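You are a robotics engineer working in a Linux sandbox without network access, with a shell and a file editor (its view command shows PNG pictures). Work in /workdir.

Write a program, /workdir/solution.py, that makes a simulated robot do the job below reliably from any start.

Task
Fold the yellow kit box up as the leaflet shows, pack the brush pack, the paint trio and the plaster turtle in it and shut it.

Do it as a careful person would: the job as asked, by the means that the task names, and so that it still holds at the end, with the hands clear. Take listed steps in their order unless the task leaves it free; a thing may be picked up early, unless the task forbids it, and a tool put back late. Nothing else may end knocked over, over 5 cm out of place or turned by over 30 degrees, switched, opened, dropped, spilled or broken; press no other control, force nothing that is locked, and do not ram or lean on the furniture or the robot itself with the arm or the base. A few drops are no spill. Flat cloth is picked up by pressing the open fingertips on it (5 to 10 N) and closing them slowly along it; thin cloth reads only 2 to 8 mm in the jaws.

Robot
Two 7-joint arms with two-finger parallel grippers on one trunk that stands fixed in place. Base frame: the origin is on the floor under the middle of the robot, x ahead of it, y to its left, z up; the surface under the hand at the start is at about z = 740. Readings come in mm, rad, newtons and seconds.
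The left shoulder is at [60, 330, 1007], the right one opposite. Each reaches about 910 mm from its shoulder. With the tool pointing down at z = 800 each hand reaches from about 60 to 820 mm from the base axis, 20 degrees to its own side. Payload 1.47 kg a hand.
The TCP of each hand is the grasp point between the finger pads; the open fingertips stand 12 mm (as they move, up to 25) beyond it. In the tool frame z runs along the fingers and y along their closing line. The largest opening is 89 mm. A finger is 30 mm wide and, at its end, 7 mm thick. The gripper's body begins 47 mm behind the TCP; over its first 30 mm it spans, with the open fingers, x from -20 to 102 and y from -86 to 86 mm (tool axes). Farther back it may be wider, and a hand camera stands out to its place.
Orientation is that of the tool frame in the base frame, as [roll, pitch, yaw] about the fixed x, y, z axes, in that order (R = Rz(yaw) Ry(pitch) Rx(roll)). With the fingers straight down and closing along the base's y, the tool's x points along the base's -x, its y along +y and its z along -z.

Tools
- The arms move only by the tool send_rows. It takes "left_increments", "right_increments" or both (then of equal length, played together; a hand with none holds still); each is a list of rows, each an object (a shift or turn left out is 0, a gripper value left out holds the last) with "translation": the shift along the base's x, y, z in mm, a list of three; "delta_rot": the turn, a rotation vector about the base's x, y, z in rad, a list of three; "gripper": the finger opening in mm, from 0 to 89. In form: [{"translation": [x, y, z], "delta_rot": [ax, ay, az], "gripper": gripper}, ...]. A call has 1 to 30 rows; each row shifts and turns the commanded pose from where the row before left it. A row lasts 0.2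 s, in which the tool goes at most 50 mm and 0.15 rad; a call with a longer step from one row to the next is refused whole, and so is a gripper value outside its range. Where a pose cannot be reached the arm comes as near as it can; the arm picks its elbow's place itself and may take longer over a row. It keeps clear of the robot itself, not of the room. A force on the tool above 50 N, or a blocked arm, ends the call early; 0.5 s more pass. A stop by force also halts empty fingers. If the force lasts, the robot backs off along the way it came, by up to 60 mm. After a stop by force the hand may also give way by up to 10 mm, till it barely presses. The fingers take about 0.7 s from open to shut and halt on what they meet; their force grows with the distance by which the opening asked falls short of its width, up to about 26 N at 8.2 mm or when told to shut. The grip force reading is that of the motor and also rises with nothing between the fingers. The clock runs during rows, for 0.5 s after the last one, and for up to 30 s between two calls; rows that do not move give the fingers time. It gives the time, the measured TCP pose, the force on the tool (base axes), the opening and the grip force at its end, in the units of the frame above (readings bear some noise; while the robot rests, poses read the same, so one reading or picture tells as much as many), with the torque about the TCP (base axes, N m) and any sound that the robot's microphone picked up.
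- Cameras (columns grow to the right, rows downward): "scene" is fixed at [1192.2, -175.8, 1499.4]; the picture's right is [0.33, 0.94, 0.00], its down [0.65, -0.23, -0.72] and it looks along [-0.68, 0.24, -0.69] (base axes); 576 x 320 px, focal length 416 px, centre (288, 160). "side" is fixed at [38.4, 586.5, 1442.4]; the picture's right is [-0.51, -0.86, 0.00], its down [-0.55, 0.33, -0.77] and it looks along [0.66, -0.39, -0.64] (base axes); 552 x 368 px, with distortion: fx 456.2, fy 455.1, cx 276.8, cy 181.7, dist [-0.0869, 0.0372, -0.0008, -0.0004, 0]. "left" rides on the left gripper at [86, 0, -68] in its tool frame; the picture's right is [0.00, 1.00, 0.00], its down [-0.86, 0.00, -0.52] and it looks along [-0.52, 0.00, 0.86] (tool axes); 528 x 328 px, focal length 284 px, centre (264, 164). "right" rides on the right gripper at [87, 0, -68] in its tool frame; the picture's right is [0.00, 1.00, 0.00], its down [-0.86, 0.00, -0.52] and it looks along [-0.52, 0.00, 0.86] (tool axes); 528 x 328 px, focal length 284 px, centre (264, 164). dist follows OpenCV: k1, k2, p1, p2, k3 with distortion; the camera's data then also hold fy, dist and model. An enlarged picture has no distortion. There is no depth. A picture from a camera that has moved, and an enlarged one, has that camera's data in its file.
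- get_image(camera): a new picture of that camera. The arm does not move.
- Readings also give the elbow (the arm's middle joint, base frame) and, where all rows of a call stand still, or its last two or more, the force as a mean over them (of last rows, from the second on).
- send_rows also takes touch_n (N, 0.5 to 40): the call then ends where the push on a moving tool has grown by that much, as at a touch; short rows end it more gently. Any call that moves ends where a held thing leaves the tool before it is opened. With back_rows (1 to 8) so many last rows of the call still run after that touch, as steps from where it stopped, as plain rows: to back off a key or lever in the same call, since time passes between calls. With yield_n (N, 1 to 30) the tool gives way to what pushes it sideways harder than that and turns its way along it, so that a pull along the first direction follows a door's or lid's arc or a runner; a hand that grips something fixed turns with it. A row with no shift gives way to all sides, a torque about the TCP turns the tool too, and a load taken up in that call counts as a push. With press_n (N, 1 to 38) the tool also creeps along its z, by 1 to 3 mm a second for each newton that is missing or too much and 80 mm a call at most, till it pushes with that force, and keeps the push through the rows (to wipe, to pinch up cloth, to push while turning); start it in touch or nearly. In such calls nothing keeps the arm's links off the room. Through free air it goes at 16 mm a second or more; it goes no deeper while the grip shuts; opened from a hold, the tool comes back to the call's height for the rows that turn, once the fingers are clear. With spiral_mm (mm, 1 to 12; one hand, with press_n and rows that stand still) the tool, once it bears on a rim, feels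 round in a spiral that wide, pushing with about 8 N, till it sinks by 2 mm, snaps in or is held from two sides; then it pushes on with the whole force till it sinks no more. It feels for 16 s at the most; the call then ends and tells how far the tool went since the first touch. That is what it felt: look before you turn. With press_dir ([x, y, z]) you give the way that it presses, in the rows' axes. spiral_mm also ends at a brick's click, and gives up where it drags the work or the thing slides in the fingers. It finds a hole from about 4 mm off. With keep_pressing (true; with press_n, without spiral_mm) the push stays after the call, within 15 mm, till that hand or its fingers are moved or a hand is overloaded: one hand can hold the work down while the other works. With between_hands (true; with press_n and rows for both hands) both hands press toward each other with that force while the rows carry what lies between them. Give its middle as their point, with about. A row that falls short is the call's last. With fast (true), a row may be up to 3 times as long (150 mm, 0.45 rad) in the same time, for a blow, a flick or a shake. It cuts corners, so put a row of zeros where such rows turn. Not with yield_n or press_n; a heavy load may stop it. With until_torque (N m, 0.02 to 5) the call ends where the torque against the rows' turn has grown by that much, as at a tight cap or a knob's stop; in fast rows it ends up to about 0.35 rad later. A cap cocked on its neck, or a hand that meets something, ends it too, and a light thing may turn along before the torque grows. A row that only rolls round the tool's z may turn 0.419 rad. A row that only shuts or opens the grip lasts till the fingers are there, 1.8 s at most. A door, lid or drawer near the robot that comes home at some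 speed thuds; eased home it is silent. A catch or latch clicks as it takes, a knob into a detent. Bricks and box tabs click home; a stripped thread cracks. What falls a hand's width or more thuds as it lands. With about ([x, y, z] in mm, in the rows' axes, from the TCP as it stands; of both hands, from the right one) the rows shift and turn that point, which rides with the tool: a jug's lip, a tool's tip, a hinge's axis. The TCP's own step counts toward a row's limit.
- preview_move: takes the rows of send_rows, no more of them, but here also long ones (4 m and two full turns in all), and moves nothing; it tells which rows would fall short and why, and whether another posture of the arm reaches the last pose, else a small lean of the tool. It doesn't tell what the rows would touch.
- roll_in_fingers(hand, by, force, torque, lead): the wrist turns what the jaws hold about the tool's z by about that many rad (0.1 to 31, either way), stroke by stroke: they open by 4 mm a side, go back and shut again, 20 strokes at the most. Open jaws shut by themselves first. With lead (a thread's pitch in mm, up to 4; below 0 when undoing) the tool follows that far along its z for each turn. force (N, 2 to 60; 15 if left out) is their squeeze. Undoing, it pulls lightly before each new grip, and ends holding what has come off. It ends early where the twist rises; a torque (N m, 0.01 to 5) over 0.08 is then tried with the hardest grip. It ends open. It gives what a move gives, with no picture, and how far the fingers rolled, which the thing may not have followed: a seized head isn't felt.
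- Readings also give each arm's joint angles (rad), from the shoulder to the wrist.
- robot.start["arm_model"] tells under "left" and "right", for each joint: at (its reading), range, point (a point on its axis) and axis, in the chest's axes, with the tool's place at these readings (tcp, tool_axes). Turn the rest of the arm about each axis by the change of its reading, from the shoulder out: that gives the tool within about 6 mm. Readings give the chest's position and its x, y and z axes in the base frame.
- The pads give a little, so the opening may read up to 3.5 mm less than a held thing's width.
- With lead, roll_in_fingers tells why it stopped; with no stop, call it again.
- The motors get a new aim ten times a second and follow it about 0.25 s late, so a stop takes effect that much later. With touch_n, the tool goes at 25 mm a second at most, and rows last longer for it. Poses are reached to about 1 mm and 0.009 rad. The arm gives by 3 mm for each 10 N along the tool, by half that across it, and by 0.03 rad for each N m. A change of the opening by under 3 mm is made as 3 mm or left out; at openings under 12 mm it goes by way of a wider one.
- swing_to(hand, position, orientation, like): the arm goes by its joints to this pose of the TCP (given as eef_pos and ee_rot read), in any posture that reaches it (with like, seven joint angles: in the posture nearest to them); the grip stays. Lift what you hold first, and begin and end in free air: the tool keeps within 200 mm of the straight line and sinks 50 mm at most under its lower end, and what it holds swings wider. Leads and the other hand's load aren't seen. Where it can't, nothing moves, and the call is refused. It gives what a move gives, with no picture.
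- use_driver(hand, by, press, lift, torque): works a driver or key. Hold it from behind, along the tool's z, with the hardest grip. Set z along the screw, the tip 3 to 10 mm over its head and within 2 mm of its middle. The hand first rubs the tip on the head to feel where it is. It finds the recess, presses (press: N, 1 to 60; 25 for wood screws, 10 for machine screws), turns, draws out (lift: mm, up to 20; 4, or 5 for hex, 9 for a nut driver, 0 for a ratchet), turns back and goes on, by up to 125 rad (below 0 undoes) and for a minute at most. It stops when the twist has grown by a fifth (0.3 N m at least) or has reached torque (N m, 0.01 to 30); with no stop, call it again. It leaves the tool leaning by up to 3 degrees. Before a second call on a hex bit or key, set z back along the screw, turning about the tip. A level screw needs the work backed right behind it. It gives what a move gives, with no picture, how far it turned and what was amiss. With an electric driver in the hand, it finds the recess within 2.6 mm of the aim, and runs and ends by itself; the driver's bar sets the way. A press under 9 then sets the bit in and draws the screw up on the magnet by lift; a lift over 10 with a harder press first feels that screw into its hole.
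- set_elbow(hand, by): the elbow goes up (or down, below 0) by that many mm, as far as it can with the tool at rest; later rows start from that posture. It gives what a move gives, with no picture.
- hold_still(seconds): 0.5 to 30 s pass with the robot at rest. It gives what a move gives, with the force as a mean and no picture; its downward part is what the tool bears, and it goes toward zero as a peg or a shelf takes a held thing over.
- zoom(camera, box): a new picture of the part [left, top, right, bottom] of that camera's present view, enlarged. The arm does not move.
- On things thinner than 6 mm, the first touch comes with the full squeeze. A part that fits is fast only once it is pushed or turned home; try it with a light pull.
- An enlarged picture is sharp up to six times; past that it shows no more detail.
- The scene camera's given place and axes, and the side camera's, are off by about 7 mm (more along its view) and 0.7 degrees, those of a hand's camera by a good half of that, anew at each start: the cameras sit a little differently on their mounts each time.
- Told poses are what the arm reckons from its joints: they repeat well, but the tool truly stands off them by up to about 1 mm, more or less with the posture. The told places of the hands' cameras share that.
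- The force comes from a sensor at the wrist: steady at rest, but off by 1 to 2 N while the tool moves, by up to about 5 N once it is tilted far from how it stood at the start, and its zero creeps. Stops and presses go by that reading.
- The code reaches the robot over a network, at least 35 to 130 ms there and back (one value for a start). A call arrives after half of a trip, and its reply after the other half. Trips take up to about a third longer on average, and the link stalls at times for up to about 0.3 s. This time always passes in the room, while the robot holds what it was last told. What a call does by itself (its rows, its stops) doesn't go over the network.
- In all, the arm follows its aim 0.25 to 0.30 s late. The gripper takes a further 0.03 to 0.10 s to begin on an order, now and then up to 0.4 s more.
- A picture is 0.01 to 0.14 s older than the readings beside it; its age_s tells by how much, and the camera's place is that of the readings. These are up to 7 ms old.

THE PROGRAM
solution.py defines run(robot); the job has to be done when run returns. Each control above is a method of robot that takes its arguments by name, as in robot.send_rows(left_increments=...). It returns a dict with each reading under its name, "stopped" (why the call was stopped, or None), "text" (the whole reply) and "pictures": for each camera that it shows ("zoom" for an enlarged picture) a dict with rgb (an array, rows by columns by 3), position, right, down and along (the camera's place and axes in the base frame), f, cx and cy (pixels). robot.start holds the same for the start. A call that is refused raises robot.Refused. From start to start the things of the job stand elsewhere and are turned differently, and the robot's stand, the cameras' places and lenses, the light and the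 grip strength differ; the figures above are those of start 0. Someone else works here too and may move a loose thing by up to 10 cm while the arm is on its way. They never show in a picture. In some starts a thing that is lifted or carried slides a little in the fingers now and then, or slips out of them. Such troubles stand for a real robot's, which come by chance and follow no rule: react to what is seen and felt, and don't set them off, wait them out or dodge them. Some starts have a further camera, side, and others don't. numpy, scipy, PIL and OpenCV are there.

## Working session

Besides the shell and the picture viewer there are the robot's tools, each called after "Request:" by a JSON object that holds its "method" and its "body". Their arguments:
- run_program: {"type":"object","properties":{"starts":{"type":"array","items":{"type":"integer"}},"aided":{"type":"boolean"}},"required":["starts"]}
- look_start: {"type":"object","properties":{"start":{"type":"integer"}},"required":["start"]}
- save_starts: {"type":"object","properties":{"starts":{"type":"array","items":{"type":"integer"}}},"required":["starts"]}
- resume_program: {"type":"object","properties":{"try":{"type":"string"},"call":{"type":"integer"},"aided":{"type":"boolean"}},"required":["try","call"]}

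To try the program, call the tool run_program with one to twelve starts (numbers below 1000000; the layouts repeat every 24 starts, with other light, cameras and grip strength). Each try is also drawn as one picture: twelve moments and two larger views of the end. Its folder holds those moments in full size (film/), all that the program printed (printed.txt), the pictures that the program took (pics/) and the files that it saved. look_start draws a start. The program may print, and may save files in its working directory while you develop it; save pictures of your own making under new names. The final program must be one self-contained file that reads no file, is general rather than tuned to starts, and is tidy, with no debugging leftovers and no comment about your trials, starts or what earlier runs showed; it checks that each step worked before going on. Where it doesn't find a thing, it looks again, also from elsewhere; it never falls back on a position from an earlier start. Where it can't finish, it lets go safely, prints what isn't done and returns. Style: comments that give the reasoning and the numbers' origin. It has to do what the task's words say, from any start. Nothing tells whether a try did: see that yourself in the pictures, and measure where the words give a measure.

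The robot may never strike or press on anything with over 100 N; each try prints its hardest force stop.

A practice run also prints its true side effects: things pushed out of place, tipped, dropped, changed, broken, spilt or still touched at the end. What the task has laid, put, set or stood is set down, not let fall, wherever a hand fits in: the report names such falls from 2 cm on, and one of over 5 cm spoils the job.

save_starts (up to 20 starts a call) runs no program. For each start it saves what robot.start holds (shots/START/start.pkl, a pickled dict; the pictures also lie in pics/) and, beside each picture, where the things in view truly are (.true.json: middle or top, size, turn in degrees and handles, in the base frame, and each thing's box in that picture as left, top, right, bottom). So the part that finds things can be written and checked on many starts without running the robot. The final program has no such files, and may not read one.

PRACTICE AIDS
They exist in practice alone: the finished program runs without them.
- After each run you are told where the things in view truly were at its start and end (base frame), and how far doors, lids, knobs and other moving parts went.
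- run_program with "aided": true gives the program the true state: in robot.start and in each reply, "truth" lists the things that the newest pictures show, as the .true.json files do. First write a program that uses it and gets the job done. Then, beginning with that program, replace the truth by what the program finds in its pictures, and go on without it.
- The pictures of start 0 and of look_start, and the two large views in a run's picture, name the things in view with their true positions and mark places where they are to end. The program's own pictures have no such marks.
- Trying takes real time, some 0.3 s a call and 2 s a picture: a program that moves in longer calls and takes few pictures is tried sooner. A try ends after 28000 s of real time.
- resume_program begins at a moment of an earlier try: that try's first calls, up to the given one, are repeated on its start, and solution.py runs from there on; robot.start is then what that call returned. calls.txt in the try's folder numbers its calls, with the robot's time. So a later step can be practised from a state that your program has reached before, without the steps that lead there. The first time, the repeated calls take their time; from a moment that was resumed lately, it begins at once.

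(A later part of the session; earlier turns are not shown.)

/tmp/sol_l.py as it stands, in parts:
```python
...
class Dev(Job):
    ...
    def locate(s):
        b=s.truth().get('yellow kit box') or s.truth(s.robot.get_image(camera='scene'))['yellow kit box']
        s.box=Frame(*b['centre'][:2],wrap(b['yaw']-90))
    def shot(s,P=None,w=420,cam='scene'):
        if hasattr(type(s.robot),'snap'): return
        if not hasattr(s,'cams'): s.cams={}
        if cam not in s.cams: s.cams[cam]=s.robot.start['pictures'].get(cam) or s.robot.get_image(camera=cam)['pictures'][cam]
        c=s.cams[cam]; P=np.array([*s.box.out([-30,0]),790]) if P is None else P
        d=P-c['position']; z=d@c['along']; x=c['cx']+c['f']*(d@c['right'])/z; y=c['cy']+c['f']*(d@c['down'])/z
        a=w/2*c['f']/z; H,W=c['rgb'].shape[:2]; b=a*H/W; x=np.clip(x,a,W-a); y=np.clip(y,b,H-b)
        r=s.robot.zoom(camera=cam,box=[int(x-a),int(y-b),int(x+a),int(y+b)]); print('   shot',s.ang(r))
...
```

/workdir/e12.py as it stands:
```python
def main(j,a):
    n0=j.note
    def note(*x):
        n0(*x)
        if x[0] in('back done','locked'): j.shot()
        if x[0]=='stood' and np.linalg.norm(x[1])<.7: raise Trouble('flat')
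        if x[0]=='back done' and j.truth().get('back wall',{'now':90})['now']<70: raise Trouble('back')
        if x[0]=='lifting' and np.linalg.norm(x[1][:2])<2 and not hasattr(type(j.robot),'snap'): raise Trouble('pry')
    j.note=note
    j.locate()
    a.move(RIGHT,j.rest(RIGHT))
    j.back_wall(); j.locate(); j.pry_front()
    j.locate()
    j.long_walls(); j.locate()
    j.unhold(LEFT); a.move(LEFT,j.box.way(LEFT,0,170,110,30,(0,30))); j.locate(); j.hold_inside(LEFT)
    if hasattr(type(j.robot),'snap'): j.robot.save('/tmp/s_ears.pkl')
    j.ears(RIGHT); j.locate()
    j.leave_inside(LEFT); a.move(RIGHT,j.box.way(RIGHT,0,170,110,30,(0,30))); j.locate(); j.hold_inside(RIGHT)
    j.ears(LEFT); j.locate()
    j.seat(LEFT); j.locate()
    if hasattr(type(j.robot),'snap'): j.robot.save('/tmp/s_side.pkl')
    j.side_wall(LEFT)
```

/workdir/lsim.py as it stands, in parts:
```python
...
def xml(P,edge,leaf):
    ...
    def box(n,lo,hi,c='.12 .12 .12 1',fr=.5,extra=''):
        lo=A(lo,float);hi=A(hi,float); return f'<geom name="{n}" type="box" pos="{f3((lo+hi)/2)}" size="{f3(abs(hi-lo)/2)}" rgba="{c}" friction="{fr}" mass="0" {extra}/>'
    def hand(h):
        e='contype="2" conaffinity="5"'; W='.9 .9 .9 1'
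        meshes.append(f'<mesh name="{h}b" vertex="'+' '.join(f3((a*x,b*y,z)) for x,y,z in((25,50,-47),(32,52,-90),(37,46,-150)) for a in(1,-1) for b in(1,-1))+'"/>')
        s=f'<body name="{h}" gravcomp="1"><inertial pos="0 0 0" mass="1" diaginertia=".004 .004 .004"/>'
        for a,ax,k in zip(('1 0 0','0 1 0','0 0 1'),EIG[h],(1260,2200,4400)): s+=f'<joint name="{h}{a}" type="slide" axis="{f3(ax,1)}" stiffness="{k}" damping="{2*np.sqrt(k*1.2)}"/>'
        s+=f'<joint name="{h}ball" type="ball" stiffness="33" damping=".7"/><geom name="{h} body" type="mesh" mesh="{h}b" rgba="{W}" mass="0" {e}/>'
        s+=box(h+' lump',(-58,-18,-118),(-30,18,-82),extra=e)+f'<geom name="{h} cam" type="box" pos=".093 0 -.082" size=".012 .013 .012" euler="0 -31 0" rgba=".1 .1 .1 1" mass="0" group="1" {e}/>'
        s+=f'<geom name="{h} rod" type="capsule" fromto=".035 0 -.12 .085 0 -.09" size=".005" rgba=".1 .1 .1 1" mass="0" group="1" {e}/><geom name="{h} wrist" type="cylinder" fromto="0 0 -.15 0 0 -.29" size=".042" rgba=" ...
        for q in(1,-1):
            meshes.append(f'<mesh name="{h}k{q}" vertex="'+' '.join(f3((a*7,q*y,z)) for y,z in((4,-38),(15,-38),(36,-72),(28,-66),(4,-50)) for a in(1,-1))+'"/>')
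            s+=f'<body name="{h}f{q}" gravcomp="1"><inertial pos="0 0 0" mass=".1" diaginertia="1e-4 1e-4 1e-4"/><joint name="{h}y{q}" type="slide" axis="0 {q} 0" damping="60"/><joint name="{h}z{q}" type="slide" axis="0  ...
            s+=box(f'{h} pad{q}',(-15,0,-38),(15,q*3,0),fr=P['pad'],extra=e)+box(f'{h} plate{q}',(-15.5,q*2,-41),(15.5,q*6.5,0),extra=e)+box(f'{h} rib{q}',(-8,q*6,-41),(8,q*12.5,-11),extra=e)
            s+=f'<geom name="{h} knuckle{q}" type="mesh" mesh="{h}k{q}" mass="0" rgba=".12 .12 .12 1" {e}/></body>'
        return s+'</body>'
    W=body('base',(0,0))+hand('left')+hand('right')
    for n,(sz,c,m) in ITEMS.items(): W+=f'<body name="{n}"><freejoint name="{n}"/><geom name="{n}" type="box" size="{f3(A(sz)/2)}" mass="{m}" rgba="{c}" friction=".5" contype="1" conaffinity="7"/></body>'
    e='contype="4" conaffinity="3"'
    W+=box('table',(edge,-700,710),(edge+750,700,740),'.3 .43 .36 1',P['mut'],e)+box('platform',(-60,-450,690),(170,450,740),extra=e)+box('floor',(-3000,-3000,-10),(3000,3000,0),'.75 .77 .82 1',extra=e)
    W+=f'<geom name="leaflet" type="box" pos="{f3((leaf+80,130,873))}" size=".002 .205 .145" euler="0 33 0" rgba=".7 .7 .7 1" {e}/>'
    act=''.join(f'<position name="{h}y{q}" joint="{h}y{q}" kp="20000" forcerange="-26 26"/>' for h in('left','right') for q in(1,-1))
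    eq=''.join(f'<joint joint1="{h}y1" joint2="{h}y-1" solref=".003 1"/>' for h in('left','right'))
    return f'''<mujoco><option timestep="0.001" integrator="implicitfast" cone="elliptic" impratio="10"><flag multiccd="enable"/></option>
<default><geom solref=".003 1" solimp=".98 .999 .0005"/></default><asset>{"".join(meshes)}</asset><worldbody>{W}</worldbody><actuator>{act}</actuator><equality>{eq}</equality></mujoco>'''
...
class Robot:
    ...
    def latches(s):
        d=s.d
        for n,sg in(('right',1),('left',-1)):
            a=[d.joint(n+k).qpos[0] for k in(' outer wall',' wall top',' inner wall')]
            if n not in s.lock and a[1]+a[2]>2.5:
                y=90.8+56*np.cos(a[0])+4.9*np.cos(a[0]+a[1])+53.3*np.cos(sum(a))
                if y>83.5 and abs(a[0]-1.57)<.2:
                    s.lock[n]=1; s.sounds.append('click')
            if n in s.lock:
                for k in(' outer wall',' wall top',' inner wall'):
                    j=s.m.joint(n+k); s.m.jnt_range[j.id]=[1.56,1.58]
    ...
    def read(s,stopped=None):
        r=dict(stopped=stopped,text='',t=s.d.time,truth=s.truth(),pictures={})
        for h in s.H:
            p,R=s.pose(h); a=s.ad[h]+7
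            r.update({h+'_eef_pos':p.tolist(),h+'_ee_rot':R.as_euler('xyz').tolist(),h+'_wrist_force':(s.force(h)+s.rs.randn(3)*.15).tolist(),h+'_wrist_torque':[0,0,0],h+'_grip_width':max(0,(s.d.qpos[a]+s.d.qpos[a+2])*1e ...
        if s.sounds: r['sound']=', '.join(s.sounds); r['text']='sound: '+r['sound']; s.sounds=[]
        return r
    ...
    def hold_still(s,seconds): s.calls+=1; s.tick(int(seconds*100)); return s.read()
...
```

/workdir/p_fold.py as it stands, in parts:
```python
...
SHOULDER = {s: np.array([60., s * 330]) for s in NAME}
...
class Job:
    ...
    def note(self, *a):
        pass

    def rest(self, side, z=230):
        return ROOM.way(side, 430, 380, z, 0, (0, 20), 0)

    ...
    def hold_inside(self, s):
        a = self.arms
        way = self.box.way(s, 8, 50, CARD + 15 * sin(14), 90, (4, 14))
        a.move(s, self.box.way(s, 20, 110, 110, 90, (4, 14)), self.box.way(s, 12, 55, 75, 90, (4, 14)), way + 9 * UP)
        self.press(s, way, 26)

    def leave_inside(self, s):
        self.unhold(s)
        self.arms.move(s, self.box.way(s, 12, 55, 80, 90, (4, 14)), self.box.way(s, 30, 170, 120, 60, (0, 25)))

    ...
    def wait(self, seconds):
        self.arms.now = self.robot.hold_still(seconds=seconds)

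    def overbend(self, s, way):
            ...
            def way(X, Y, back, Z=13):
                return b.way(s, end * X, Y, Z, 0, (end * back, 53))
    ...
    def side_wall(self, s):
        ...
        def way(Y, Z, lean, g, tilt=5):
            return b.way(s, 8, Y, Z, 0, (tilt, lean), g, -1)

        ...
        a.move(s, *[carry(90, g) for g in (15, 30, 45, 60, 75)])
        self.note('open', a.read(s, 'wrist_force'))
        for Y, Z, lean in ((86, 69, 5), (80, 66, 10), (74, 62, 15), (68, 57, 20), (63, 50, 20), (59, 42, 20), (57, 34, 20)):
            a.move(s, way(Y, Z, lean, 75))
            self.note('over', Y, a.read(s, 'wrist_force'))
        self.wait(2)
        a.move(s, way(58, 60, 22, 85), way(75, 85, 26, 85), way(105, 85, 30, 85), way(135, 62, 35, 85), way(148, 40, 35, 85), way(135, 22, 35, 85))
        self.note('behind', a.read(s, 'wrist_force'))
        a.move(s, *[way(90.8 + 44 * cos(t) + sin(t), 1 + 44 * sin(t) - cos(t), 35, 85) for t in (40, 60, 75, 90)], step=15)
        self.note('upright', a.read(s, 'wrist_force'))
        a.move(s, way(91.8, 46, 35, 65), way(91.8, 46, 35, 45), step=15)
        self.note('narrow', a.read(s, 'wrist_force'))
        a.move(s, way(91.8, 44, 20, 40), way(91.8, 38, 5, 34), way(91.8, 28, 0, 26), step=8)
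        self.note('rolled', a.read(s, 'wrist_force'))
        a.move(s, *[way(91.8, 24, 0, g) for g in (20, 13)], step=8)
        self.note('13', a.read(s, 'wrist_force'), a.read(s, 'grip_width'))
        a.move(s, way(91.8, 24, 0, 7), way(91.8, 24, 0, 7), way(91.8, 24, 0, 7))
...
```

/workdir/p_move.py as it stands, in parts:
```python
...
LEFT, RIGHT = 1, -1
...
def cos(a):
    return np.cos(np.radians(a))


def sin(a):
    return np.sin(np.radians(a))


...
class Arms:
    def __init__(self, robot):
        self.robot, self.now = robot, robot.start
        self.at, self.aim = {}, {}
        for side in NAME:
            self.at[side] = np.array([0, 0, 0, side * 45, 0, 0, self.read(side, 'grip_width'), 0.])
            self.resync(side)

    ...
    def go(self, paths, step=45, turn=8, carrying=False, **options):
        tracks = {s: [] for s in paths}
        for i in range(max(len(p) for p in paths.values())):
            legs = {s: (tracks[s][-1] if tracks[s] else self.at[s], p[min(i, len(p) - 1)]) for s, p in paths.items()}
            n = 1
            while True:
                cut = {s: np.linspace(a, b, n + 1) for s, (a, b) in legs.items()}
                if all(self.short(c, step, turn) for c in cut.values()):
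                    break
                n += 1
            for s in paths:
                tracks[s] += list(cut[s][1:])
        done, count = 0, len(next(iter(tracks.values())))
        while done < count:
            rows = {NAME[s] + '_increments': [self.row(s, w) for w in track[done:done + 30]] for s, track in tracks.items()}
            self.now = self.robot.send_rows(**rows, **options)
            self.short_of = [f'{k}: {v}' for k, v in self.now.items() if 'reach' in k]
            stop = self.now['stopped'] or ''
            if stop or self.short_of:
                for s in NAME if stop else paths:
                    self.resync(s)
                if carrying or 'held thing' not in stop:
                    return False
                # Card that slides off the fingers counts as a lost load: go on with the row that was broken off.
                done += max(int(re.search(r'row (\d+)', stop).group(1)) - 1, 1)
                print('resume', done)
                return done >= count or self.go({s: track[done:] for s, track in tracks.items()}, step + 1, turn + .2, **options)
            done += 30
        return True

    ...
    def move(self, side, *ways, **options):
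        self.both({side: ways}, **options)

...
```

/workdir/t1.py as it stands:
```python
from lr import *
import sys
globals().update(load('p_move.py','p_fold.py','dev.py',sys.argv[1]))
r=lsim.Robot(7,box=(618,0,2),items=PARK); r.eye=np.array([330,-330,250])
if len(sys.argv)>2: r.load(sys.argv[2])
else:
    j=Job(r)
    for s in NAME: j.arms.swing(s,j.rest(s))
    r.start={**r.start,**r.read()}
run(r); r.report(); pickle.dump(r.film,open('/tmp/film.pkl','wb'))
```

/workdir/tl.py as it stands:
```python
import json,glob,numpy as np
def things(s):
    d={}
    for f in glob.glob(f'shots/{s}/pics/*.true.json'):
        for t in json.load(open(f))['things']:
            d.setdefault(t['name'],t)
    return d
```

```bash
cd /workdir
python3 - <<'E'
s=open('p_fold.py').read()
i=s.index("        a.move(s, *[way(90.8 + 44 * cos(t) + sin(t), 1 + 44 * sin(t) - cos(t), 35, 85) for t in (40")
s=s[:i]+'''        a.move(s, *[way(90.8 + 46 * cos(t) + sin(t), 1 + 46 * sin(t) - cos(t), 35 + t / 9, 85) for t in (40, 60, 75, 90)], step=15)
        self.note('upright', a.read(s, 'wrist_force'))
        a.move(s, way(91.8, 48, 47, 68), way(91.8, 48, 47, 50), step=15)
        self.note('narrow', a.read(s, 'wrist_force'))
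        a.move(s, way(91.8, 46, 22, 42), way(91.8, 39, 5, 34), way(91.8, 29, 0, 26), step=8)
        self.note('rolled', a.read(s, 'wrist_force'))
        a.move(s, *[way(91.8, 26, 0, g) for g in (20, 14)], step=8)

        def palm(Z, g):
            return b.way(s, -26, 91.8, Z, 0, (37, 0), g, -1)
        a.move(s, palm(30, 14))
        self.note('tilted', a.read(s, 'wrist_force'))
        a.heard = ''
        for deep in (0, 3, 6):
            for Z, g in ((8, 14), (8, 0), (1, 0), (1, 12), (-3, 12)):
                w = palm(Z - deep, g)
                w[:2] -= (22 - Z + deep) * .2 * (w[:2] - SHOULDER[s]) / np.linalg.norm(w[:2] - SHOULDER[s])
                a.move(s, w, w, w, w, step=8)
                self.note('palm', Z, g, a.read(s, 'wrist_force'), a.read(s, 'grip_width'), a.heard)
            if a.heard.count('click') < 2:
                self.wait(3)
            if a.heard.count('click') >= 2:
                break
        a.move(s, palm(28, 12), step=10)
        a.move(s, *[b.way(s, -26, 88.3, 28, 0, (37, 0), 26)] * 2, b.way(s, 5, 88.3, 85, 0, (20, 0), 26))
        self.note('locked', a.heard)


'''
s=s.replace("        self.arms.now = self.robot.hold_still(seconds=seconds)","        self.arms.now = self.robot.hold_still(seconds=seconds)\n        self.arms.heard += self.arms.now.get('heard', '')")
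open('p_fold.py','w').write(s)
s=open('p_move.py').read()
s=s.replace("        self.at, self.aim = {}, {}\n","        self.at, self.aim, self.heard = {}, {}, ''\n")
s=s.replace("            self.short_of = [","            self.heard += self.now.get('heard', '')\n            self.short_of = [")
open('p_move.py','w').write(s)
s=open('lsim.py').read()
s=s.replace("if y>83.5 and abs(a[0]-1.57)<.2:\n                    s.lock[n]=1; s.sounds.append('click')","if y>84.3 and abs(a[0]-1.57)<.2 and a[1]>1.45:\n                    s.lock[n]=1; s.sounds.append('click, click')").replace("r['sound']=', '.join(s.sounds); r['text']='sound: '+r['sound']","r['heard']=', '.join(s.sounds); r['text']='heard: '+r['heard']")
s=s.replace("((25,50,-47),(32,52,-90),(37,46,-150))","((20,50,-45),(22,52,-77),(32,52,-95),(37,46,-150))")
open('lsim.py','w').write(s)
s=open('e12.py').read()
s+='''    j.locate(); j.leave_inside(RIGHT); a.move(LEFT,j.box.way(LEFT,20,110,110,60,(4,14))); j.locate(); j.hold_inside(LEFT); j.locate()
    j.side_wall(RIGHT)
    j.leave_inside(LEFT); a.move(RIGHT,j.rest(RIGHT)); j.note('end'); j.shot()
'''
open('e12.py','w').write(s)
E
python3 t1.py e12.py | cut -c1-400 | sed 's/[LR][FB]e=[0-9]* //g' | tail -58
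```

```text
143    let go | F=81 B=84 Lid=3 Tk=13 box=505,1,-0,-2,0.1
147 ear 1 [-0.7  0.2  0.2] | F=84 B=87 Lid=3 Tk=13 box=506,2,-0,-2,0.1
151    let go | F=81 B=87 Lid=3 Tk=13 box=507,2,-0,-2,0.1
151 ears | F=81 B=87 Lid=3 Tk=13 box=507,2,-0,-2,0.1
155 seat front [ 3.9 -0.3  1.1] | F=92 B=89 Lid=4 Tk=13 box=506,2,-0,-2,0.1
161 seat back [-0.4 -0.3  0.2] | F=90 B=92 Lid=8 Tk=3 box=507,2,-0,-3,0.1
163 seated | F=89 B=92 Lid=4 Tk=7 box=508,2,0,-3,0.1
165 down 0.22607577941619184 [-1.4  0.4  5. ] | F=89 B=92 Lid=4 Tk=7 box=508,2,0,-4,0.1
167 at edge -1.1965825890117898 [0.5 9.7 5.5] | F=89 B=92 Lid=4 Tk=7 box=508,2,-0,-4,0.1
170 lifting [0.4 2.1 1.6] | F=88 B=92 RT=10 RI=50 Lid=4 Tk=7 box=508,1,-0,-4,0.1
173 stood [0.3 1.5 0.6] | F=87 B=91 RO=5 RT=10 RI=59 Lid=4 Tk=7 box=509,1,0,-4,0.1
175 pinched [-1.  -5.  -0.2] 1.1537904584798793 | F=87 B=90 RO=6 RT=9 RI=61 Lid=3 Tk=8 box=510,2,-0,-4,0.1
177 outer up [ 1.   1.2 -3.7] | F=87 B=88 RO=88 RT=-5 RI=6 Lid=3 Tk=8 box=511,3,0,-4,0.4
179 open [1.2 0.5 3.2] | F=87 B=89 RO=79 RT=7 RI=49 Lid=3 Tk=8 box=511,3,-0,-4,0.0
180 over 86 [1.5 0.2 2.8] | F=87 B=89 RO=82 RT=9 RI=58 Lid=3 Tk=8 box=511,3,-0,-4,0.1
180 over 80 [ 1.6 -0.   3.9] | F=87 B=88 RO=87 RT=11 RI=65 Lid=3 Tk=8 box=511,3,-0,-4,0.0
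181 over 74 [ 1.6 -0.7  5.7] | F=87 B=89 RO=91 RT=17 RI=72 Lid=3 Tk=8 box=511,3,-0,-4,0.1
182 over 68 [ 1.3 -0.6  3.5] | F=86 B=89 RO=90 RT=36 RI=74 Lid=3 Tk=8 box=512,4,-0,-4,0.1
182 over 63 [ 0.5 -0.3  2.3] | F=86 B=89 RO=86 RT=45 RI=78 Lid=3 Tk=8 box=512,4,-0,-4,0.1
183 over 59 [ 0.5 -0.6  2. ] | F=86 B=89 RO=84 RT=46 RI=85 Lid=3 Tk=8 box=512,4,-0,-4,0.1
184 over 57 [ 0.6 -0.9  1.8] | F=86 B=89 RO=85 RT=47 RI=91 Lid=3 Tk=8 box=512,4,-0,-4,0.0
187 behind [ 0.   0.1 -0. ] | F=86 B=88 RO=48 RT=23 RI=53 Lid=3 Tk=8 box=513,4,-0,-5,0.1
189 upright [-0.9  2.2 -0.6] | F=86 B=89 RO=91 RT=22 RI=51 Lid=3 Tk=8 box=513,4,0,-5,0.1
190 narrow [0.5 1.2 0.6] | F=86 B=88 RO=90 RT=21 RI=50 Lid=3 Tk=8 box=513,3,-0,-5,0.1
192 rolled [ 0.8  1.9 -2.2] | F=86 B=88 RO=91 RT=47 RI=100 Lid=3 Tk=8 box=514,3,0,-6,0.1
195 tilted [-0.3  0.6 -2.5] | F=86 B=89 RO=91 RT=43 RI=124 Lid=4 Tk=8 box=512,2,-0,-4,0.1
196 palm 8 14 [ 0.   3.  14.4] 14.262415450216615  | F=85 B=89 RO=90 RT=81 RI=91 Lid=4 Tk=8 box=512,2,-0,-5,0.1
198 palm 8 0 [ 1.2 -5.  11.1] 6.158951724161232 click, click | F=85 B=90 RO=89 RT=91 RI=91 Lid=3 Tk=8 box=512,2,-0,-5,0.1 heard:click, click
199 palm 1 0 [-8.5 -2.6 13.8] 6.1268618954270355 click, click | F=85 B=90 RO=90 RT=90 RI=91 Lid=3 Tk=8 box=512,3,-0,-5,0.1
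200 palm 1 12 [ 2.1  5.1 26.9] 12.231808132724641 click, click | F=85 B=90 RO=91 RT=89 RI=87 Lid=4 Tk=8 box=513,3,-0,-5,0.1
201 palm -3 12 [ 2.7  9.6 41.1] 12.3491883631296 click, click | F=85 B=90 RO=91 RT=90 RI=88 Lid=4 Tk=8 box=514,2,-0,-5,0.1
204 locked click, click | F=85 B=91 RO=89 RT=85 RI=88 Lid=3 Tk=8 box=513,2,-0,-5,0.1
213 hold [-2.2 -1.4 27.8] [ 1.2 -2.5 -0.7] | F=85 B=90 RO=89 RT=85 RI=88 Lid=3 Tk=8 box=513,-1,-0,-4,0.0
217 down 0.7648232611597905 [-1.7 -1.1  6.2] | F=84 B=88 RO=89 RT=85 RI=88 Lid=3 Tk=8 box=514,-4,-0,-4,0.1
218 at edge -0.8682100871006071 [ -1.4 -10.3   5.7] | F=83 B=87 RO=89 RT=85 RI=88 Lid=3 Tk=8 box=514,-1,-0,-3,0.1
221 lifting [-3.5 -5.2  5.4] | F=83 B=87 LT=7 LI=47 RO=89 RT=85 RI=88 Lid=3 Tk=8 box=514,2,-0,-3,0.0
225 stood [ 0.5 -1.7  0.7] | F=83 B=86 LO=7 LT=10 LI=57 RO=89 RT=85 RI=88 Lid=3 Tk=8 box=515,-1,-0,-3,0.0
227 pinched [-5.4 -0.6  0.5] 0.6806802254277764 | F=83 B=85 LO=7 LT=9 LI=60 RO=89 RT=85 RI=88 Lid=3 Tk=8 box=516,-2,-0,-3,0.2
229 outer up [-1.1 -3.6 -1.4] | F=83 B=85 LO=91 LT=-5 LI=5 RO=89 RT=85 RI=88 Lid=3 Tk=8 box=516,-3,-0,-4,0.1
230 open [ 1.  -0.4  3.4] | F=83 B=85 LO=78 LT=9 LI=56 RO=89 RT=85 RI=88 Lid=3 Tk=8 box=518,-5,-0,-3,0.1
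231 over 86 [ 1.2 -0.1  3.3] | F=83 B=84 LO=78 LT=11 LI=70 RO=89 RT=85 RI=88 Lid=3 Tk=8 box=518,-5,-0,-2,0.1
232 over 80 [ 1.1 -0.1  3.1] | F=83 B=84 LO=79 LT=11 LI=80 RO=89 RT=85 RI=88 Lid=3 Tk=8 box=519,-6,-0,-2,0.1
232 over 74 [1.1 0.  2.3] | F=83 B=84 LO=79 LT=10 LI=94 RO=89 RT=85 RI=88 Lid=3 Tk=8 box=519,-6,-0,-2,0.0
233 over 68 [ 1.1 -0.   1.8] | F=83 B=84 LO=77 LT=10 LI=103 RO=89 RT=85 RI=88 Lid=3 Tk=8 box=519,-7,-1,-1,0.1
234 over 63 [0.8 1.5 3.9] | F=86 B=86 LO=79 LT=10 LI=111 RO=89 RT=85 RI=88 Lid=3 Tk=8 box=519,-8,-0,-1,0.1
235 over 59 [0.6 0.7 1.6] | F=86 B=86 LO=84 LT=10 LI=117 RO=89 RT=85 RI=88 Lid=3 Tk=8 box=519,-8,-0,-1,0.1
235 over 57 [0.4 0.7 1.2] | F=86 B=86 LO=86 LT=10 LI=124 RO=89 RT=85 RI=88 Lid=3 Tk=8 box=519,-9,-0,-1,0.1
239 behind [-5.7 -2.1 19.4] | F=85 B=85 LI=86 RO=89 RT=85 RI=88 Lid=3 Tk=9 box=520,-12,-0,0,0.1
240 upright [ 0.3  0.9 10.4] | F=85 B=84 LO=20 LT=5 LI=102 RO=89 RT=85 RI=88 Lid=3 Tk=9 box=521,-13,-0,1,0.1
241 narrow [1.1 0.1 2.7] | F=85 B=84 LO=20 LT=5 LI=103 RO=89 RT=85 RI=88 Lid=3 Tk=9 box=522,-14,-0,1,0.1
244 rolled [ 0.8 -0.1  0.5] | F=84 B=89 LO=40 LI=71 RO=89 RT=86 RI=89 Tk=8 box=520,-14,-0,1,0.1
246 tilted [ 0.3 -0.7  0.9] | F=84 B=83 LO=37 LI=68 RO=89 RT=85 RI=89 Lid=3 Tk=9 box=513,-12,-0,-4,0.1
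248 palm 8 14 [ 0.9 -1.1 11.1] 14.06664774099086  | F=87 B=86 LO=38 LI=65 RO=89 RT=86 RI=89 Lid=3 Tk=9 box=511,-12,-0,-5,0.1
249 palm 8 0 [-4.  -3.9 17.6] 1.4931526513260927  | F=86 B=85 LO=13 LI=62 RO=89 RT=86 RI=88 Lid=3 Tk=9 box=510,-10,-0,-6,0.1
250 palm 1 0 [ -9.3 -11.3  35.5] 1.4797389049974754  | F=87 B=86 LO=4 LI=62 RO=89 RT=86 RI=88 Lid=3 Tk=9 box=511,-9,-0,-6,0.1
252 palm 1 12 [ -8.2 -10.9  33.1] 12.003024866858743  | F=86 B=87 LO=6 LI=62 RO=89 RT=85 RI=88 Lid=3 Tk=9 box=511,-9,-0,-6,0.1
ERR ['main:507', 'side_wall:441', 'move:149', 'both:153'] Trouble('a move was cut short (force above 50 N (right))')
t=252 calls=149 pics=0 maxF=50 minarm=(np.float64(27.1031642149008), 'lump', 'body', 137) hits= {('left body', 'tuck flap'): np.float64(0.4), ('right body', 'tuck flap'): np.float64(0.0), ('left lump', 'tuck flap'): np.float64(0.4), ('left body', 'right wall top'): np.float64(40.5), ('right knuckle1', 'left inner wall'): np.float64(19.9), ('right lump', 'tuck flap'): np.float64(0.9), ('right body'
```

```bash
cd /workdir && ./mk.sh p_move.py p_fold.py dev.py e12.py && sed -i 's/impratio="10"/impratio="10" noslip_iterations="4"/' lsim.py && (python3 t1.py e12.py > /tmp/l1.txt 2>&1 &)
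```

```text
(no output)
```

Request:
{"method": "resume_program", "body": {"try": "017_start17", "call": 15, "aided": true}}

```text
start 17: the program ran to its end; ended at 222 s after 94 calls; force stops 1, the hardest at 50 N; side effects: kit box is still touched; kit box right inner is still touched; picture: runs/044_start17/film.png
truly, at the start (base frame, mm): yellow kit box middle [646.0, -32.0, 741.0], turned 113.0 degrees; brush pack middle [734.0, -356.0, 748.0], turned -97.0 degrees; yellow kit box inside top [643.0, -33.0, 742.0], turned 113.0 degrees; paint trio middle [621.0, -321.0, 749.0], turned 135.0 degrees; plaster turtle middle [585.0, 272.0, 749.0], turned 16.0 degrees; yellow kit box right inner wall middle [577.0, 133.0, 741.0], turned to 0.0 degrees (shut 90.0, open 0.0); yellow kit box left lid wing middle [539.0, -189.0, 741.0], turned to 0.0 degrees (shut 90.0, open 0.0); yellow kit box tuck flap middle [430.0, -123.0, 741.0], turned to -0.0 degrees (shut 90.0, open 0.0); yellow kit box right back ear middle [531.0, 40.0, 741.0], turned to 0.0 degrees (shut 90.0, open 0.0); yellow kit box right lid wing middle [459.0, 1.0, 741.0], turned to 0.0 degrees (shut 90.0, open 0.0); yellow kit box right wall top middle [588.0, 106.0, 741.0], turned to 0.0 degrees (shut 90.0, open 0.0); yellow kit box lid middle [500.0, -94.0, 741.0], turned to -0.0 degrees (shut 90.0, open 0.0); yellow kit box right outer wall middle [600.0, 78.0, 741.0], turned to -0.0 degrees (shut 90.0, open 0.0); yellow kit box left back ear middle [618.0, -164.0, 741.0], turned to 0.0 degrees (shut 90.0, open 0.0); yellow kit box back wall middle [573.0, -63.0, 741.0], turned to -0.0 degrees (shut 90.0, open 0.0); yellow kit box right front ear middle [675.0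, 101.0, 741.0], turned to -0.0 degrees (shut 90.0, open 0.0)
truly, at the end (base frame, mm): yellow kit box middle [502.0, 3.0, 741.0], turned 92.0 degrees; brush pack middle [734.0, -356.0, 748.0], turned -97.0 degrees; yellow kit box inside top [498.0, 3.0, 742.0], turned 92.0 degrees; paint trio middle [621.0, -321.0, 749.0], turned 135.0 degrees; plaster turtle middle [585.0, 272.0, 749.0], turned 16.0 degrees; yellow kit box right inner wall middle [498.0, 106.0, 827.0], turned to 23.3 degrees (shut 90.0, open 0.0); yellow kit box left front ear middle [534.0, -83.0, 767.0], turned to 91.5 degrees (shut 90.0, open 0.0); yellow kit box right wall top middle [498.0, 110.0, 797.0], turned to 1.7 degrees (shut 90.0, open 0.0); yellow kit box left back ear middle [473.0, -86.0, 769.0], turned to 90.2 degrees (shut 90.0, open 0.0); yellow kit box front wall middle [554.0, 5.0, 769.0], turned to 90.4 degrees (shut 90.0, open 0.0); yellow kit box right outer wall middle [498.0, 102.0, 768.0], turned to 74.2 degrees (shut 90.0, open 0.0); yellow kit box right front ear middle [528.0, 93.0, 767.0], turned to 89.7 degrees (shut 90.0, open 0.0); yellow kit box left outer wall middle [506.0, -115.0, 741.0], turned to 0.2 degrees (shut 90.0, open 0.0); yellow kit box right lid wing middle [437.0, 104.0, 849.0], turned to 0.7 degrees (shut 90.0, open 0.0); yellow kit box right back ear middle [467.0, 91.0, 769.0], turned to 89.0 degrees (shut 90.0, open 0.0); yellow kit box back wall middle [447.0, 1.0, 769.0], turned to 84.4 degrees (shut 90.0, open 0.0)
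truly, parts that move: yellow kit box right inner wall turns from 90 (shut) to 0 (open) degrees: 0 at the start, 0 to 54 on the way, 23.3 at the end; yellow kit box left lid wing turns from 90 (shut) to 0 (open) degrees: 0 at the start, -3 to 0.2 on the way, -1.2 at the end; yellow kit box tuck flap turns from 90 (shut) to 0 (open) degrees: -0 at the start, -26.6 to 77.8 on the way, 3.8 at the end; yellow kit box right back ear turns from 90 (shut) to 0 (open) degrees: 0 at the start, -39.2 to 160.8 on the way, 89 at the end; yellow kit box right lid wing turns from 90 (shut) to 0 (open) degrees: 0 at the start, 0 to 0.8 on the way, 0.7 at the end; yellow kit box right wall top turns from 90 (shut) to 0 (open) degrees: 0 at the start, -3.9 to 13.1 on the way, 1.7 at the end; yellow kit box lid turns from 90 (shut) to 0 (open) degrees: -0 at the start, -0 to 8.7 on the way, 0.8 at the end; yellow kit box right outer wall turns from 90 (shut) to 0 (open) degrees: -0 at the start, -0.3 to 85 on the way, 74.2 at the end
,0,1,0
118 over 7.751954620615911 [ 3.  -1.4  6.9] | LFe=-6 RFe=-8 RBe=-16 F=146 B=92 box=505,5,0,1,0
119 over 5.157096121889756 [ 2.6 -1.3  8.3] | LFe=-12 RFe=-12 RBe=-16 F=148 B=92 box=505,5,0,1,0
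120 over 3.209115683540688 [ 1.8 -2.9 10.8] | LFe=-17 RFe=-17 RBe=-16 F=150 B=92 box=505,5,0,1,0
125 overbent [ 1.6 -1.4  7. ] | LFe=-28 RFe=-28 RBe=-16 F=154 B=92 box=505,5,0,1,0
127 front done | LFe=-11 RFe=-11 RBe=-16 F=90 Tk=4 box=505,5,0,1,0
135 hold [-6.   1.9 29.9] [ 0.3 -0.3  0.3] | LFe=-11 RFe=-11 RBe=-16 F=90 B=91 Tk=4 box=504,7,0,2,0
142 ear -1 [ 0.1  0.2 -0.6] | LFe=-11 RFe=-11 LBe=157 RBe=-16 F=90 B=82 box=504,7,0,1,0
147    let go | LFe=-11 RFe=-11 LBe=90 RBe=-16 F=90 B=82 box=504,7,0,1,0
152 ear 1 [-0.8 -0.3 -0.2] | LFe=162 RFe=-11 LBe=90 RBe=-16 F=85 B=82 box=505,7,0,1,0
158    let go | LFe=92 RFe=-11 LBe=90 RBe=-16 F=84 B=82 box=505,7,0,1,0
158 ears | LFe=92 RFe=-11 LBe=90 RBe=-16 F=84 B=82 box=505,7,0,1,0
168 hold [-4.8 -0.2 28.2] [-0.1 -0.3  0.2] | LFe=92 RFe=-11 LBe=90 F=84 B=82 box=503,8,0,2,0
175 ear -1 [0.4 0.4 0. ] | LFe=92 RFe=-11 LBe=90 RBe=160 F=84 B=81 box=503,8,0,2,0
180    let go | LFe=92 RFe=-11 LBe=90 RBe=92 F=84 B=81 box=503,8,0,2,0
186 ear 1 [-0.5  0.1  0.3] | LFe=92 RFe=158 LBe=90 RBe=92 F=84 B=81 box=503,8,0,2,0
192    let go | LFe=92 RFe=90 LBe=90 RBe=78 F=84 B=80 box=503,8,0,2,0
192 ears | LFe=92 RFe=90 LBe=90 RBe=78 F=84 B=80 box=503,8,0,2,0
196 seat front [ 4.9 -0.1  0.1] | LFe=92 RFe=90 LBe=90 RBe=78 F=92 B=80 box=503,9,0,2,0
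202 seat back [-0.8 -0.3 -0.1] | LFe=92 LBe=90 F=90 B=92 Lid=9 LW=-3 Tk=4 box=503,9,0,2,0
205 seated | LFe=92 RFe=90 LBe=90 F=90 B=91 box=503,9,0,2,0
208 down 1.0473140117395587 [-0.6  0.6  3.2] | LFe=92 RFe=90 LBe=90 RBe=78 F=90 B=91 box=503,9,0,2,0
210 at edge 0.273167969077484 [-1.   8.2  2.8] | LFe=92 RFe=90 LBe=90 RBe=78 F=90 B=91 box=503,8,0,2,0
213 lifting [-0.9  5.7  6.8] | LFe=92 RFe=90 LBe=90 RBe=78 F=90 B=91 RT=8 RI=47 box=503,8,0,2,0
217 stood [0.  1.1 0.4] | LFe=92 RFe=90 LBe=90 RBe=78 F=90 B=90 RO=9 RT=13 RI=50 box=503,8,0,2,0
218 pinched [ 1.5 -5.3 -0.1] 2.0 | LFe=92 RFe=90 LBe=90 RBe=78 F=90 B=90 RO=9 RT=12 RI=54 box=503,8,0,3,0
221 outer up [ 1.6  0.8 -4.4] | LFe=92 RFe=90 LBe=90 RBe=89 F=90 B=84 LO=3 RO=85 RT=-4 RI=6 box=503,8,4,3,3
ERR ['main:505', 'side_wall:416', 'move:149', 'both:153'] Trouble('a move was cut short (stopped in row 2 (right hand): the force on the tool passed its limit at 50 N (the readings are from after the stop); the commanded pose is now the measured one)')
```

```bash
cd /workdir; head -28 runs/044_start17/printed.txt | cut -c1-150; tail -4 runs/044_start17/calls.txt; grep -n "205\.\|204\." runs/044_start17/calls.txt; cat /tmp/l1.txt | cut -c1-300 | sed 's/[LR][FB]e=[0-9]* //g' | tail -32
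```

```text
35 hold [-4.2  1.1 31.2] [-1.5 -0.8 -1.3] |  box=621,-2,0,2,0
39 down 0.601847387035491 [-0.5 -0.4  5.1] |  box=622,-2,0,2,0
40 at edge -0.6936976197098943 [-7.4 -0.9  5.5] |  box=622,-2,0,2,0
44 lifting [-5.5 -1.7  4. ] | Tk=55 box=622,-1,0,2,0
48 stood [-1.8  0.3  0.2] | Tk=76 box=622,-1,0,2,0
50 pinched [3.  1.1 0.1] 2.0 | Tk=77 box=623,-1,0,2,0
57 hold [-4.7  0.1 30. ] [-0.9  0.2 -0.1] | B=5 RT=2 Lid=5 Tk=69 box=509,1,0,0,0
57 pulled [ 1.6  0.6 -0.7] | B=5 RT=2 Lid=5 Tk=69 box=509,1,0,0,0
65 taut [0.6 0.1 2.3] | B=115 RT=3 Lid=7 Tk=-27 box=510,1,0,0,0
68 let go [ 0.1 -0.1  0. ] | B=60 RT=3 Tk=5 box=510,1,0,0,0
73 hold [-3.8  1.4 31.5] [ 0.2 -0.3  0.4] | B=58 Tk=5 box=509,3,0,1,0
79 down 1.177574255663103 [-0.3 -0.5  2.9] | B=58 box=509,3,0,1,0
80 at edge -0.4167468076203704 [6.  0.1 1.1] | B=58 box=509,3,0,1,0
84 lifting [ 5.4 -0.3  2.7] | F=54 B=58 box=509,3,0,0,0
92 hold [-3.6 -0.7 29.6] [-0.7 -0.  -0.2] | F=23 B=57 RT=-2 RI=2 box=505,5,0,1,0
96 behind [ 0.1 -0.3  0.3] | B=57 RT=-2 RI=2 Tk=5 box=505,5,0,1,0
101 over 6.304609397173282 [-5.7 -2.7  9.4] | LBe=-8 RBe=-9 B=147 RT=-2 RI=2 box=505,5,0,1,0
102 over 2.7068286910867734 [-5.8 -3.7 11.5] | LBe=-15 RBe=-16 B=150 RT=-2 RI=2 box=505,5,0,1,0
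102 over 0.8906151142538792 [-5.8 -4.  11.7] | LBe=-22 RBe=-22 B=152 RT=-2 RI=2 box=505,5,0,1,0
108 overbent [-1.6 -1.7  5.9] | LBe=-39 RBe=-39 B=156 RT=-2 RI=2 box=505,5,0,1,0
111 back done [ 0.  -0.1  0.3] | RBe=-16 F=23 B=92 RI=2 Tk=4 box=505,5,0,1,0
   shot RBe=-16 F=23 B=92 RI=2 Tk=4 box=505,5,0,1,0
118 over 7.751954620615911 [ 3.  -1.4  6.9] | LFe=-6 RFe=-8 RBe=-16 F=146 B=92 box=505,5,0,1,0
119 over 5.157096121889756 [ 2.6 -1.3  8.3] | LFe=-12 RFe=-12 RBe=-16 F=148 B=92 box=505,5,0,1,0
120 over 3.209115683540688 [ 1.8 -2.9 10.8] | LFe=-17 RFe=-17 RBe=-16 F=150 B=92 box=505,5,0,1,0
125 overbent [ 1.6 -1.4  7. ] | LFe=-28 RFe=-28 RBe=-16 F=154 B=92 box=505,5,0,1,0
127 front done | LFe=-11 RFe=-11 RBe=-16 F=90 Tk=4 box=505,5,0,1,0
135 hold [-6.   1.9 29.9] [ 0.3 -0.3  0.3] | LFe=-11 RFe=-11 RBe=-16 F=90 B=91 Tk=4 box=504,7,0,2,0
106 216.7 s send_rows
107 218.5 s send_rows
108 220.9 s send_rows
109 221.7 s send_rows
100:100 205.4 s send_rows
195 palm 8 14 [-0.3  2.4 21.5] 14.361638143299063  | F=86 B=87 RO=91 RT=32 RI=138 Lid=8 RW=10 Tk=4 box=519,-3,-0,-3,0.1
197 palm 8 0 [ 1.1 -3.8 19.4] 5.057062869254899  | F=86 B=87 RO=91 RT=40 RI=139 Lid=8 RW=10 Tk=4 box=519,-3,-0,-2,0.1
198 palm 1 0 [-1.1 -2.6 44.6] 5.131938298210834  | F=86 B=87 RO=90 RT=46 RI=134 Lid=8 RW=10 Tk=4 box=520,-4,-0,-2,0.0
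199 palm 1 12 [-11.9   4.3  15.8] 12.316589445892035 click, click | F=87 B=87 RO=91 RT=90 RI=89 Lid=8 RW=10 Tk=4 box=520,-4,-0,-3,0.1 heard:click, click
201 palm -3 12 [-14.    7.5  27.2] 12.383821614148843 click, click | F=87 B=86 RO=91 RT=90 RI=89 Lid=8 RW=10 Tk=4 box=520,-4,-0,-3,0.1
203 locked click, click | F=86 B=87 RO=89 RT=85 RI=89 Lid=8 RW=10 Tk=4 box=521,-5,-0,-3,0.1
213 hold [-1.8  2.5 37.3] [ 1.1 -2.4 -0.8] | F=86 B=85 RO=89 RT=85 RI=89 Lid=8 RW=10 Tk=4 box=520,-8,-0,-2,0.1
216 down 0.7657576883317461 [-1.8 -1.   6.3] | F=85 B=83 RO=89 RT=85 RI=89 Lid=7 RW=10 Tk=4 box=522,-11,-0,-1,0.1
217 at edge -0.9297164392333386 [ -0.5 -10.7   6.4] | F=85 B=83 RO=89 RT=85 RI=89 Lid=7 RW=10 Tk=4 box=522,-8,-0,-1,0.0
221 lifting [ 1.4 -2.2  1.2] | F=84 B=83 LT=10 LI=47 RO=89 RT=85 RI=89 Lid=7 RW=10 Tk=4 box=522,-5,-0,-1,0.1
224 stood [ 0.3 -1.6  0.4] | F=84 B=83 LO=8 LT=10 LI=53 RO=89 RT=85 RI=89 Lid=7 RW=10 Tk=4 box=523,-5,-0,-0,0.1
226 pinched [-1.   4.8 -0.5] 1.4767133036062603 | F=84 B=83 LO=7 LT=10 LI=59 RO=89 RT=85 RI=89 Lid=7 RW=10 Tk=4 box=525,-8,-0,-1,0.1
228 outer up [-0.7 -1.6 -0.8] | F=84 B=84 LO=89 LT=-4 LI=5 RO=89 RT=85 RI=89 Lid=8 RW=10 Tk=4 box=525,-9,-0,-1,0.1
229 open [ 0.7 -0.4  3.8] | F=84 B=83 LO=78 LT=9 LI=54 RO=89 RT=85 RI=89 Lid=7 RW=10 Tk=4 box=526,-10,-0,-1,0.1
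230 over 86 [ 0. -0.  0.] | F=84 B=83 LO=79 LT=11 LI=66 RO=89 RT=85 RI=89 Lid=7 RW=10 Tk=4 box=527,-11,-0,-0,0.0
231 over 80 [ 1.  -0.1  2.5] | F=84 B=83 LO=79 LT=11 LI=80 RO=89 RT=85 RI=89 Lid=7 RW=10 Tk=4 box=527,-11,-0,0,0.0
232 over 74 [ 1.2 -0.   2.2] | F=84 B=83 LO=78 LT=11 LI=95 RO=89 RT=85 RI=89 Lid=7 RW=10 Tk=4 box=527,-12,-0,0,0.1
232 over 68 [0.5 0.2 2.2] | F=84 B=83 LO=78 LT=10 LI=104 RO=89 RT=85 RI=89 Lid=7 RW=10 Tk=4 box=527,-12,-0,1,0.0
233 over 63 [0.9 0.9 2.5] | F=86 B=85 LO=81 LT=10 LI=112 RO=89 RT=85 RI=89 Lid=7 RW=10 Tk=4 box=528,-12,-0,1,0.1
234 over 59 [0.6 0.2 1.1] | F=86 B=85 LO=84 LT=10 LI=119 RO=89 RT=85 RI=89 Lid=7 RW=11 Tk=4 box=528,-13,-0,1,0.0
234 over 57 [0.2 0.3 1.3] | F=86 B=86 LO=86 LT=10 LI=125 RO=89 RT=85 RI=89 Lid=7 RW=10 Tk=4 box=528,-14,-0,1,0.1
238 behind [ 0.6 -2.4  2. ] | F=85 B=83 LO=6 LT=8 LI=137 RO=89 RT=85 RI=89 Lid=7 RW=10 Tk=4 box=529,-15,-0,2,0.1
240 upright [-0.   0.4  0.8] | F=85 B=83 LO=33 LT=8 LI=133 RO=89 RT=85 RI=89 Lid=7 RW=10 Tk=4 box=529,-15,-0,2,0.1
240 narrow [-0.3  0.2 -0.1] | F=85 B=83 LO=28 LT=7 LI=125 RO=89 RT=85 RI=89 Lid=7 RW=10 Tk=4 box=530,-16,-0,3,0.1
243 rolled [0.1 0.6 0.9] | F=84 B=86 LO=28 LT=8 LI=135 RO=89 RT=85 RI=89 Lid=7 RW=10 Tk=5 box=523,-15,-0,-1,0.1
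245 tilted [-0.7  0.6  1. ] | F=84 B=83 LO=29 LT=8 LI=140 RO=89 RT=85 RI=89 Lid=7 RW=10 Tk=5 box=524,-16,-0,-1,0.1
247 palm 8 14 [ 0.8  0.  11.1] 13.943550736117267  | F=84 B=83 LO=31 LT=11 LI=160 RO=89 RT=85 RI=89 Lid=8 RW=10 Tk=5 box=523,-15,-0,-2,0.1
248 palm 8 0 [-2.9  2.8 11.9] 1.5522769197536548  | F=83 B=83 LO=5 LT=8 LI=159 RO=89 RT=84 RI=89 Lid=7 RW=10 Tk=5 box=522,-13,-0,-3,0.1
249 palm 1 0 [-7.3 -4.4 29.4] 1.558275296956207  | F=83 B=83 LO=2 LT=8 LI=159 RO=89 RT=84 RI=89 Lid=7 RW=10 Tk=5 box=523,-13,-0,-3,0.0
251 palm 1 12 [-5.8 -8.1 30.1] 11.848816810090762  | F=83 B=83 LT=7 LI=159 RO=89 RT=84 RI=89 Lid=6 RW=10 Tk=5 box=523,-12,-0,-3,0.1
ERR ['main:507', 'side_wall:441', 'move:149', 'both:153'] Trouble('a move was cut short (force above 50 N (right))')
t=252 calls=148 pics=0 maxF=54 minarm=(np.float64(27.31058722078201), 'lump', 'body', 136) hits= {('left body', 'tuck flap'): np.float64(0.3), ('right body', 'tuck flap'): np.float64(0.2), ('left body', 'right lid wing'): np.float64(6.8), ('left lump', 'tuck flap'): np.float64(0.3), ('left lump', 'r
```

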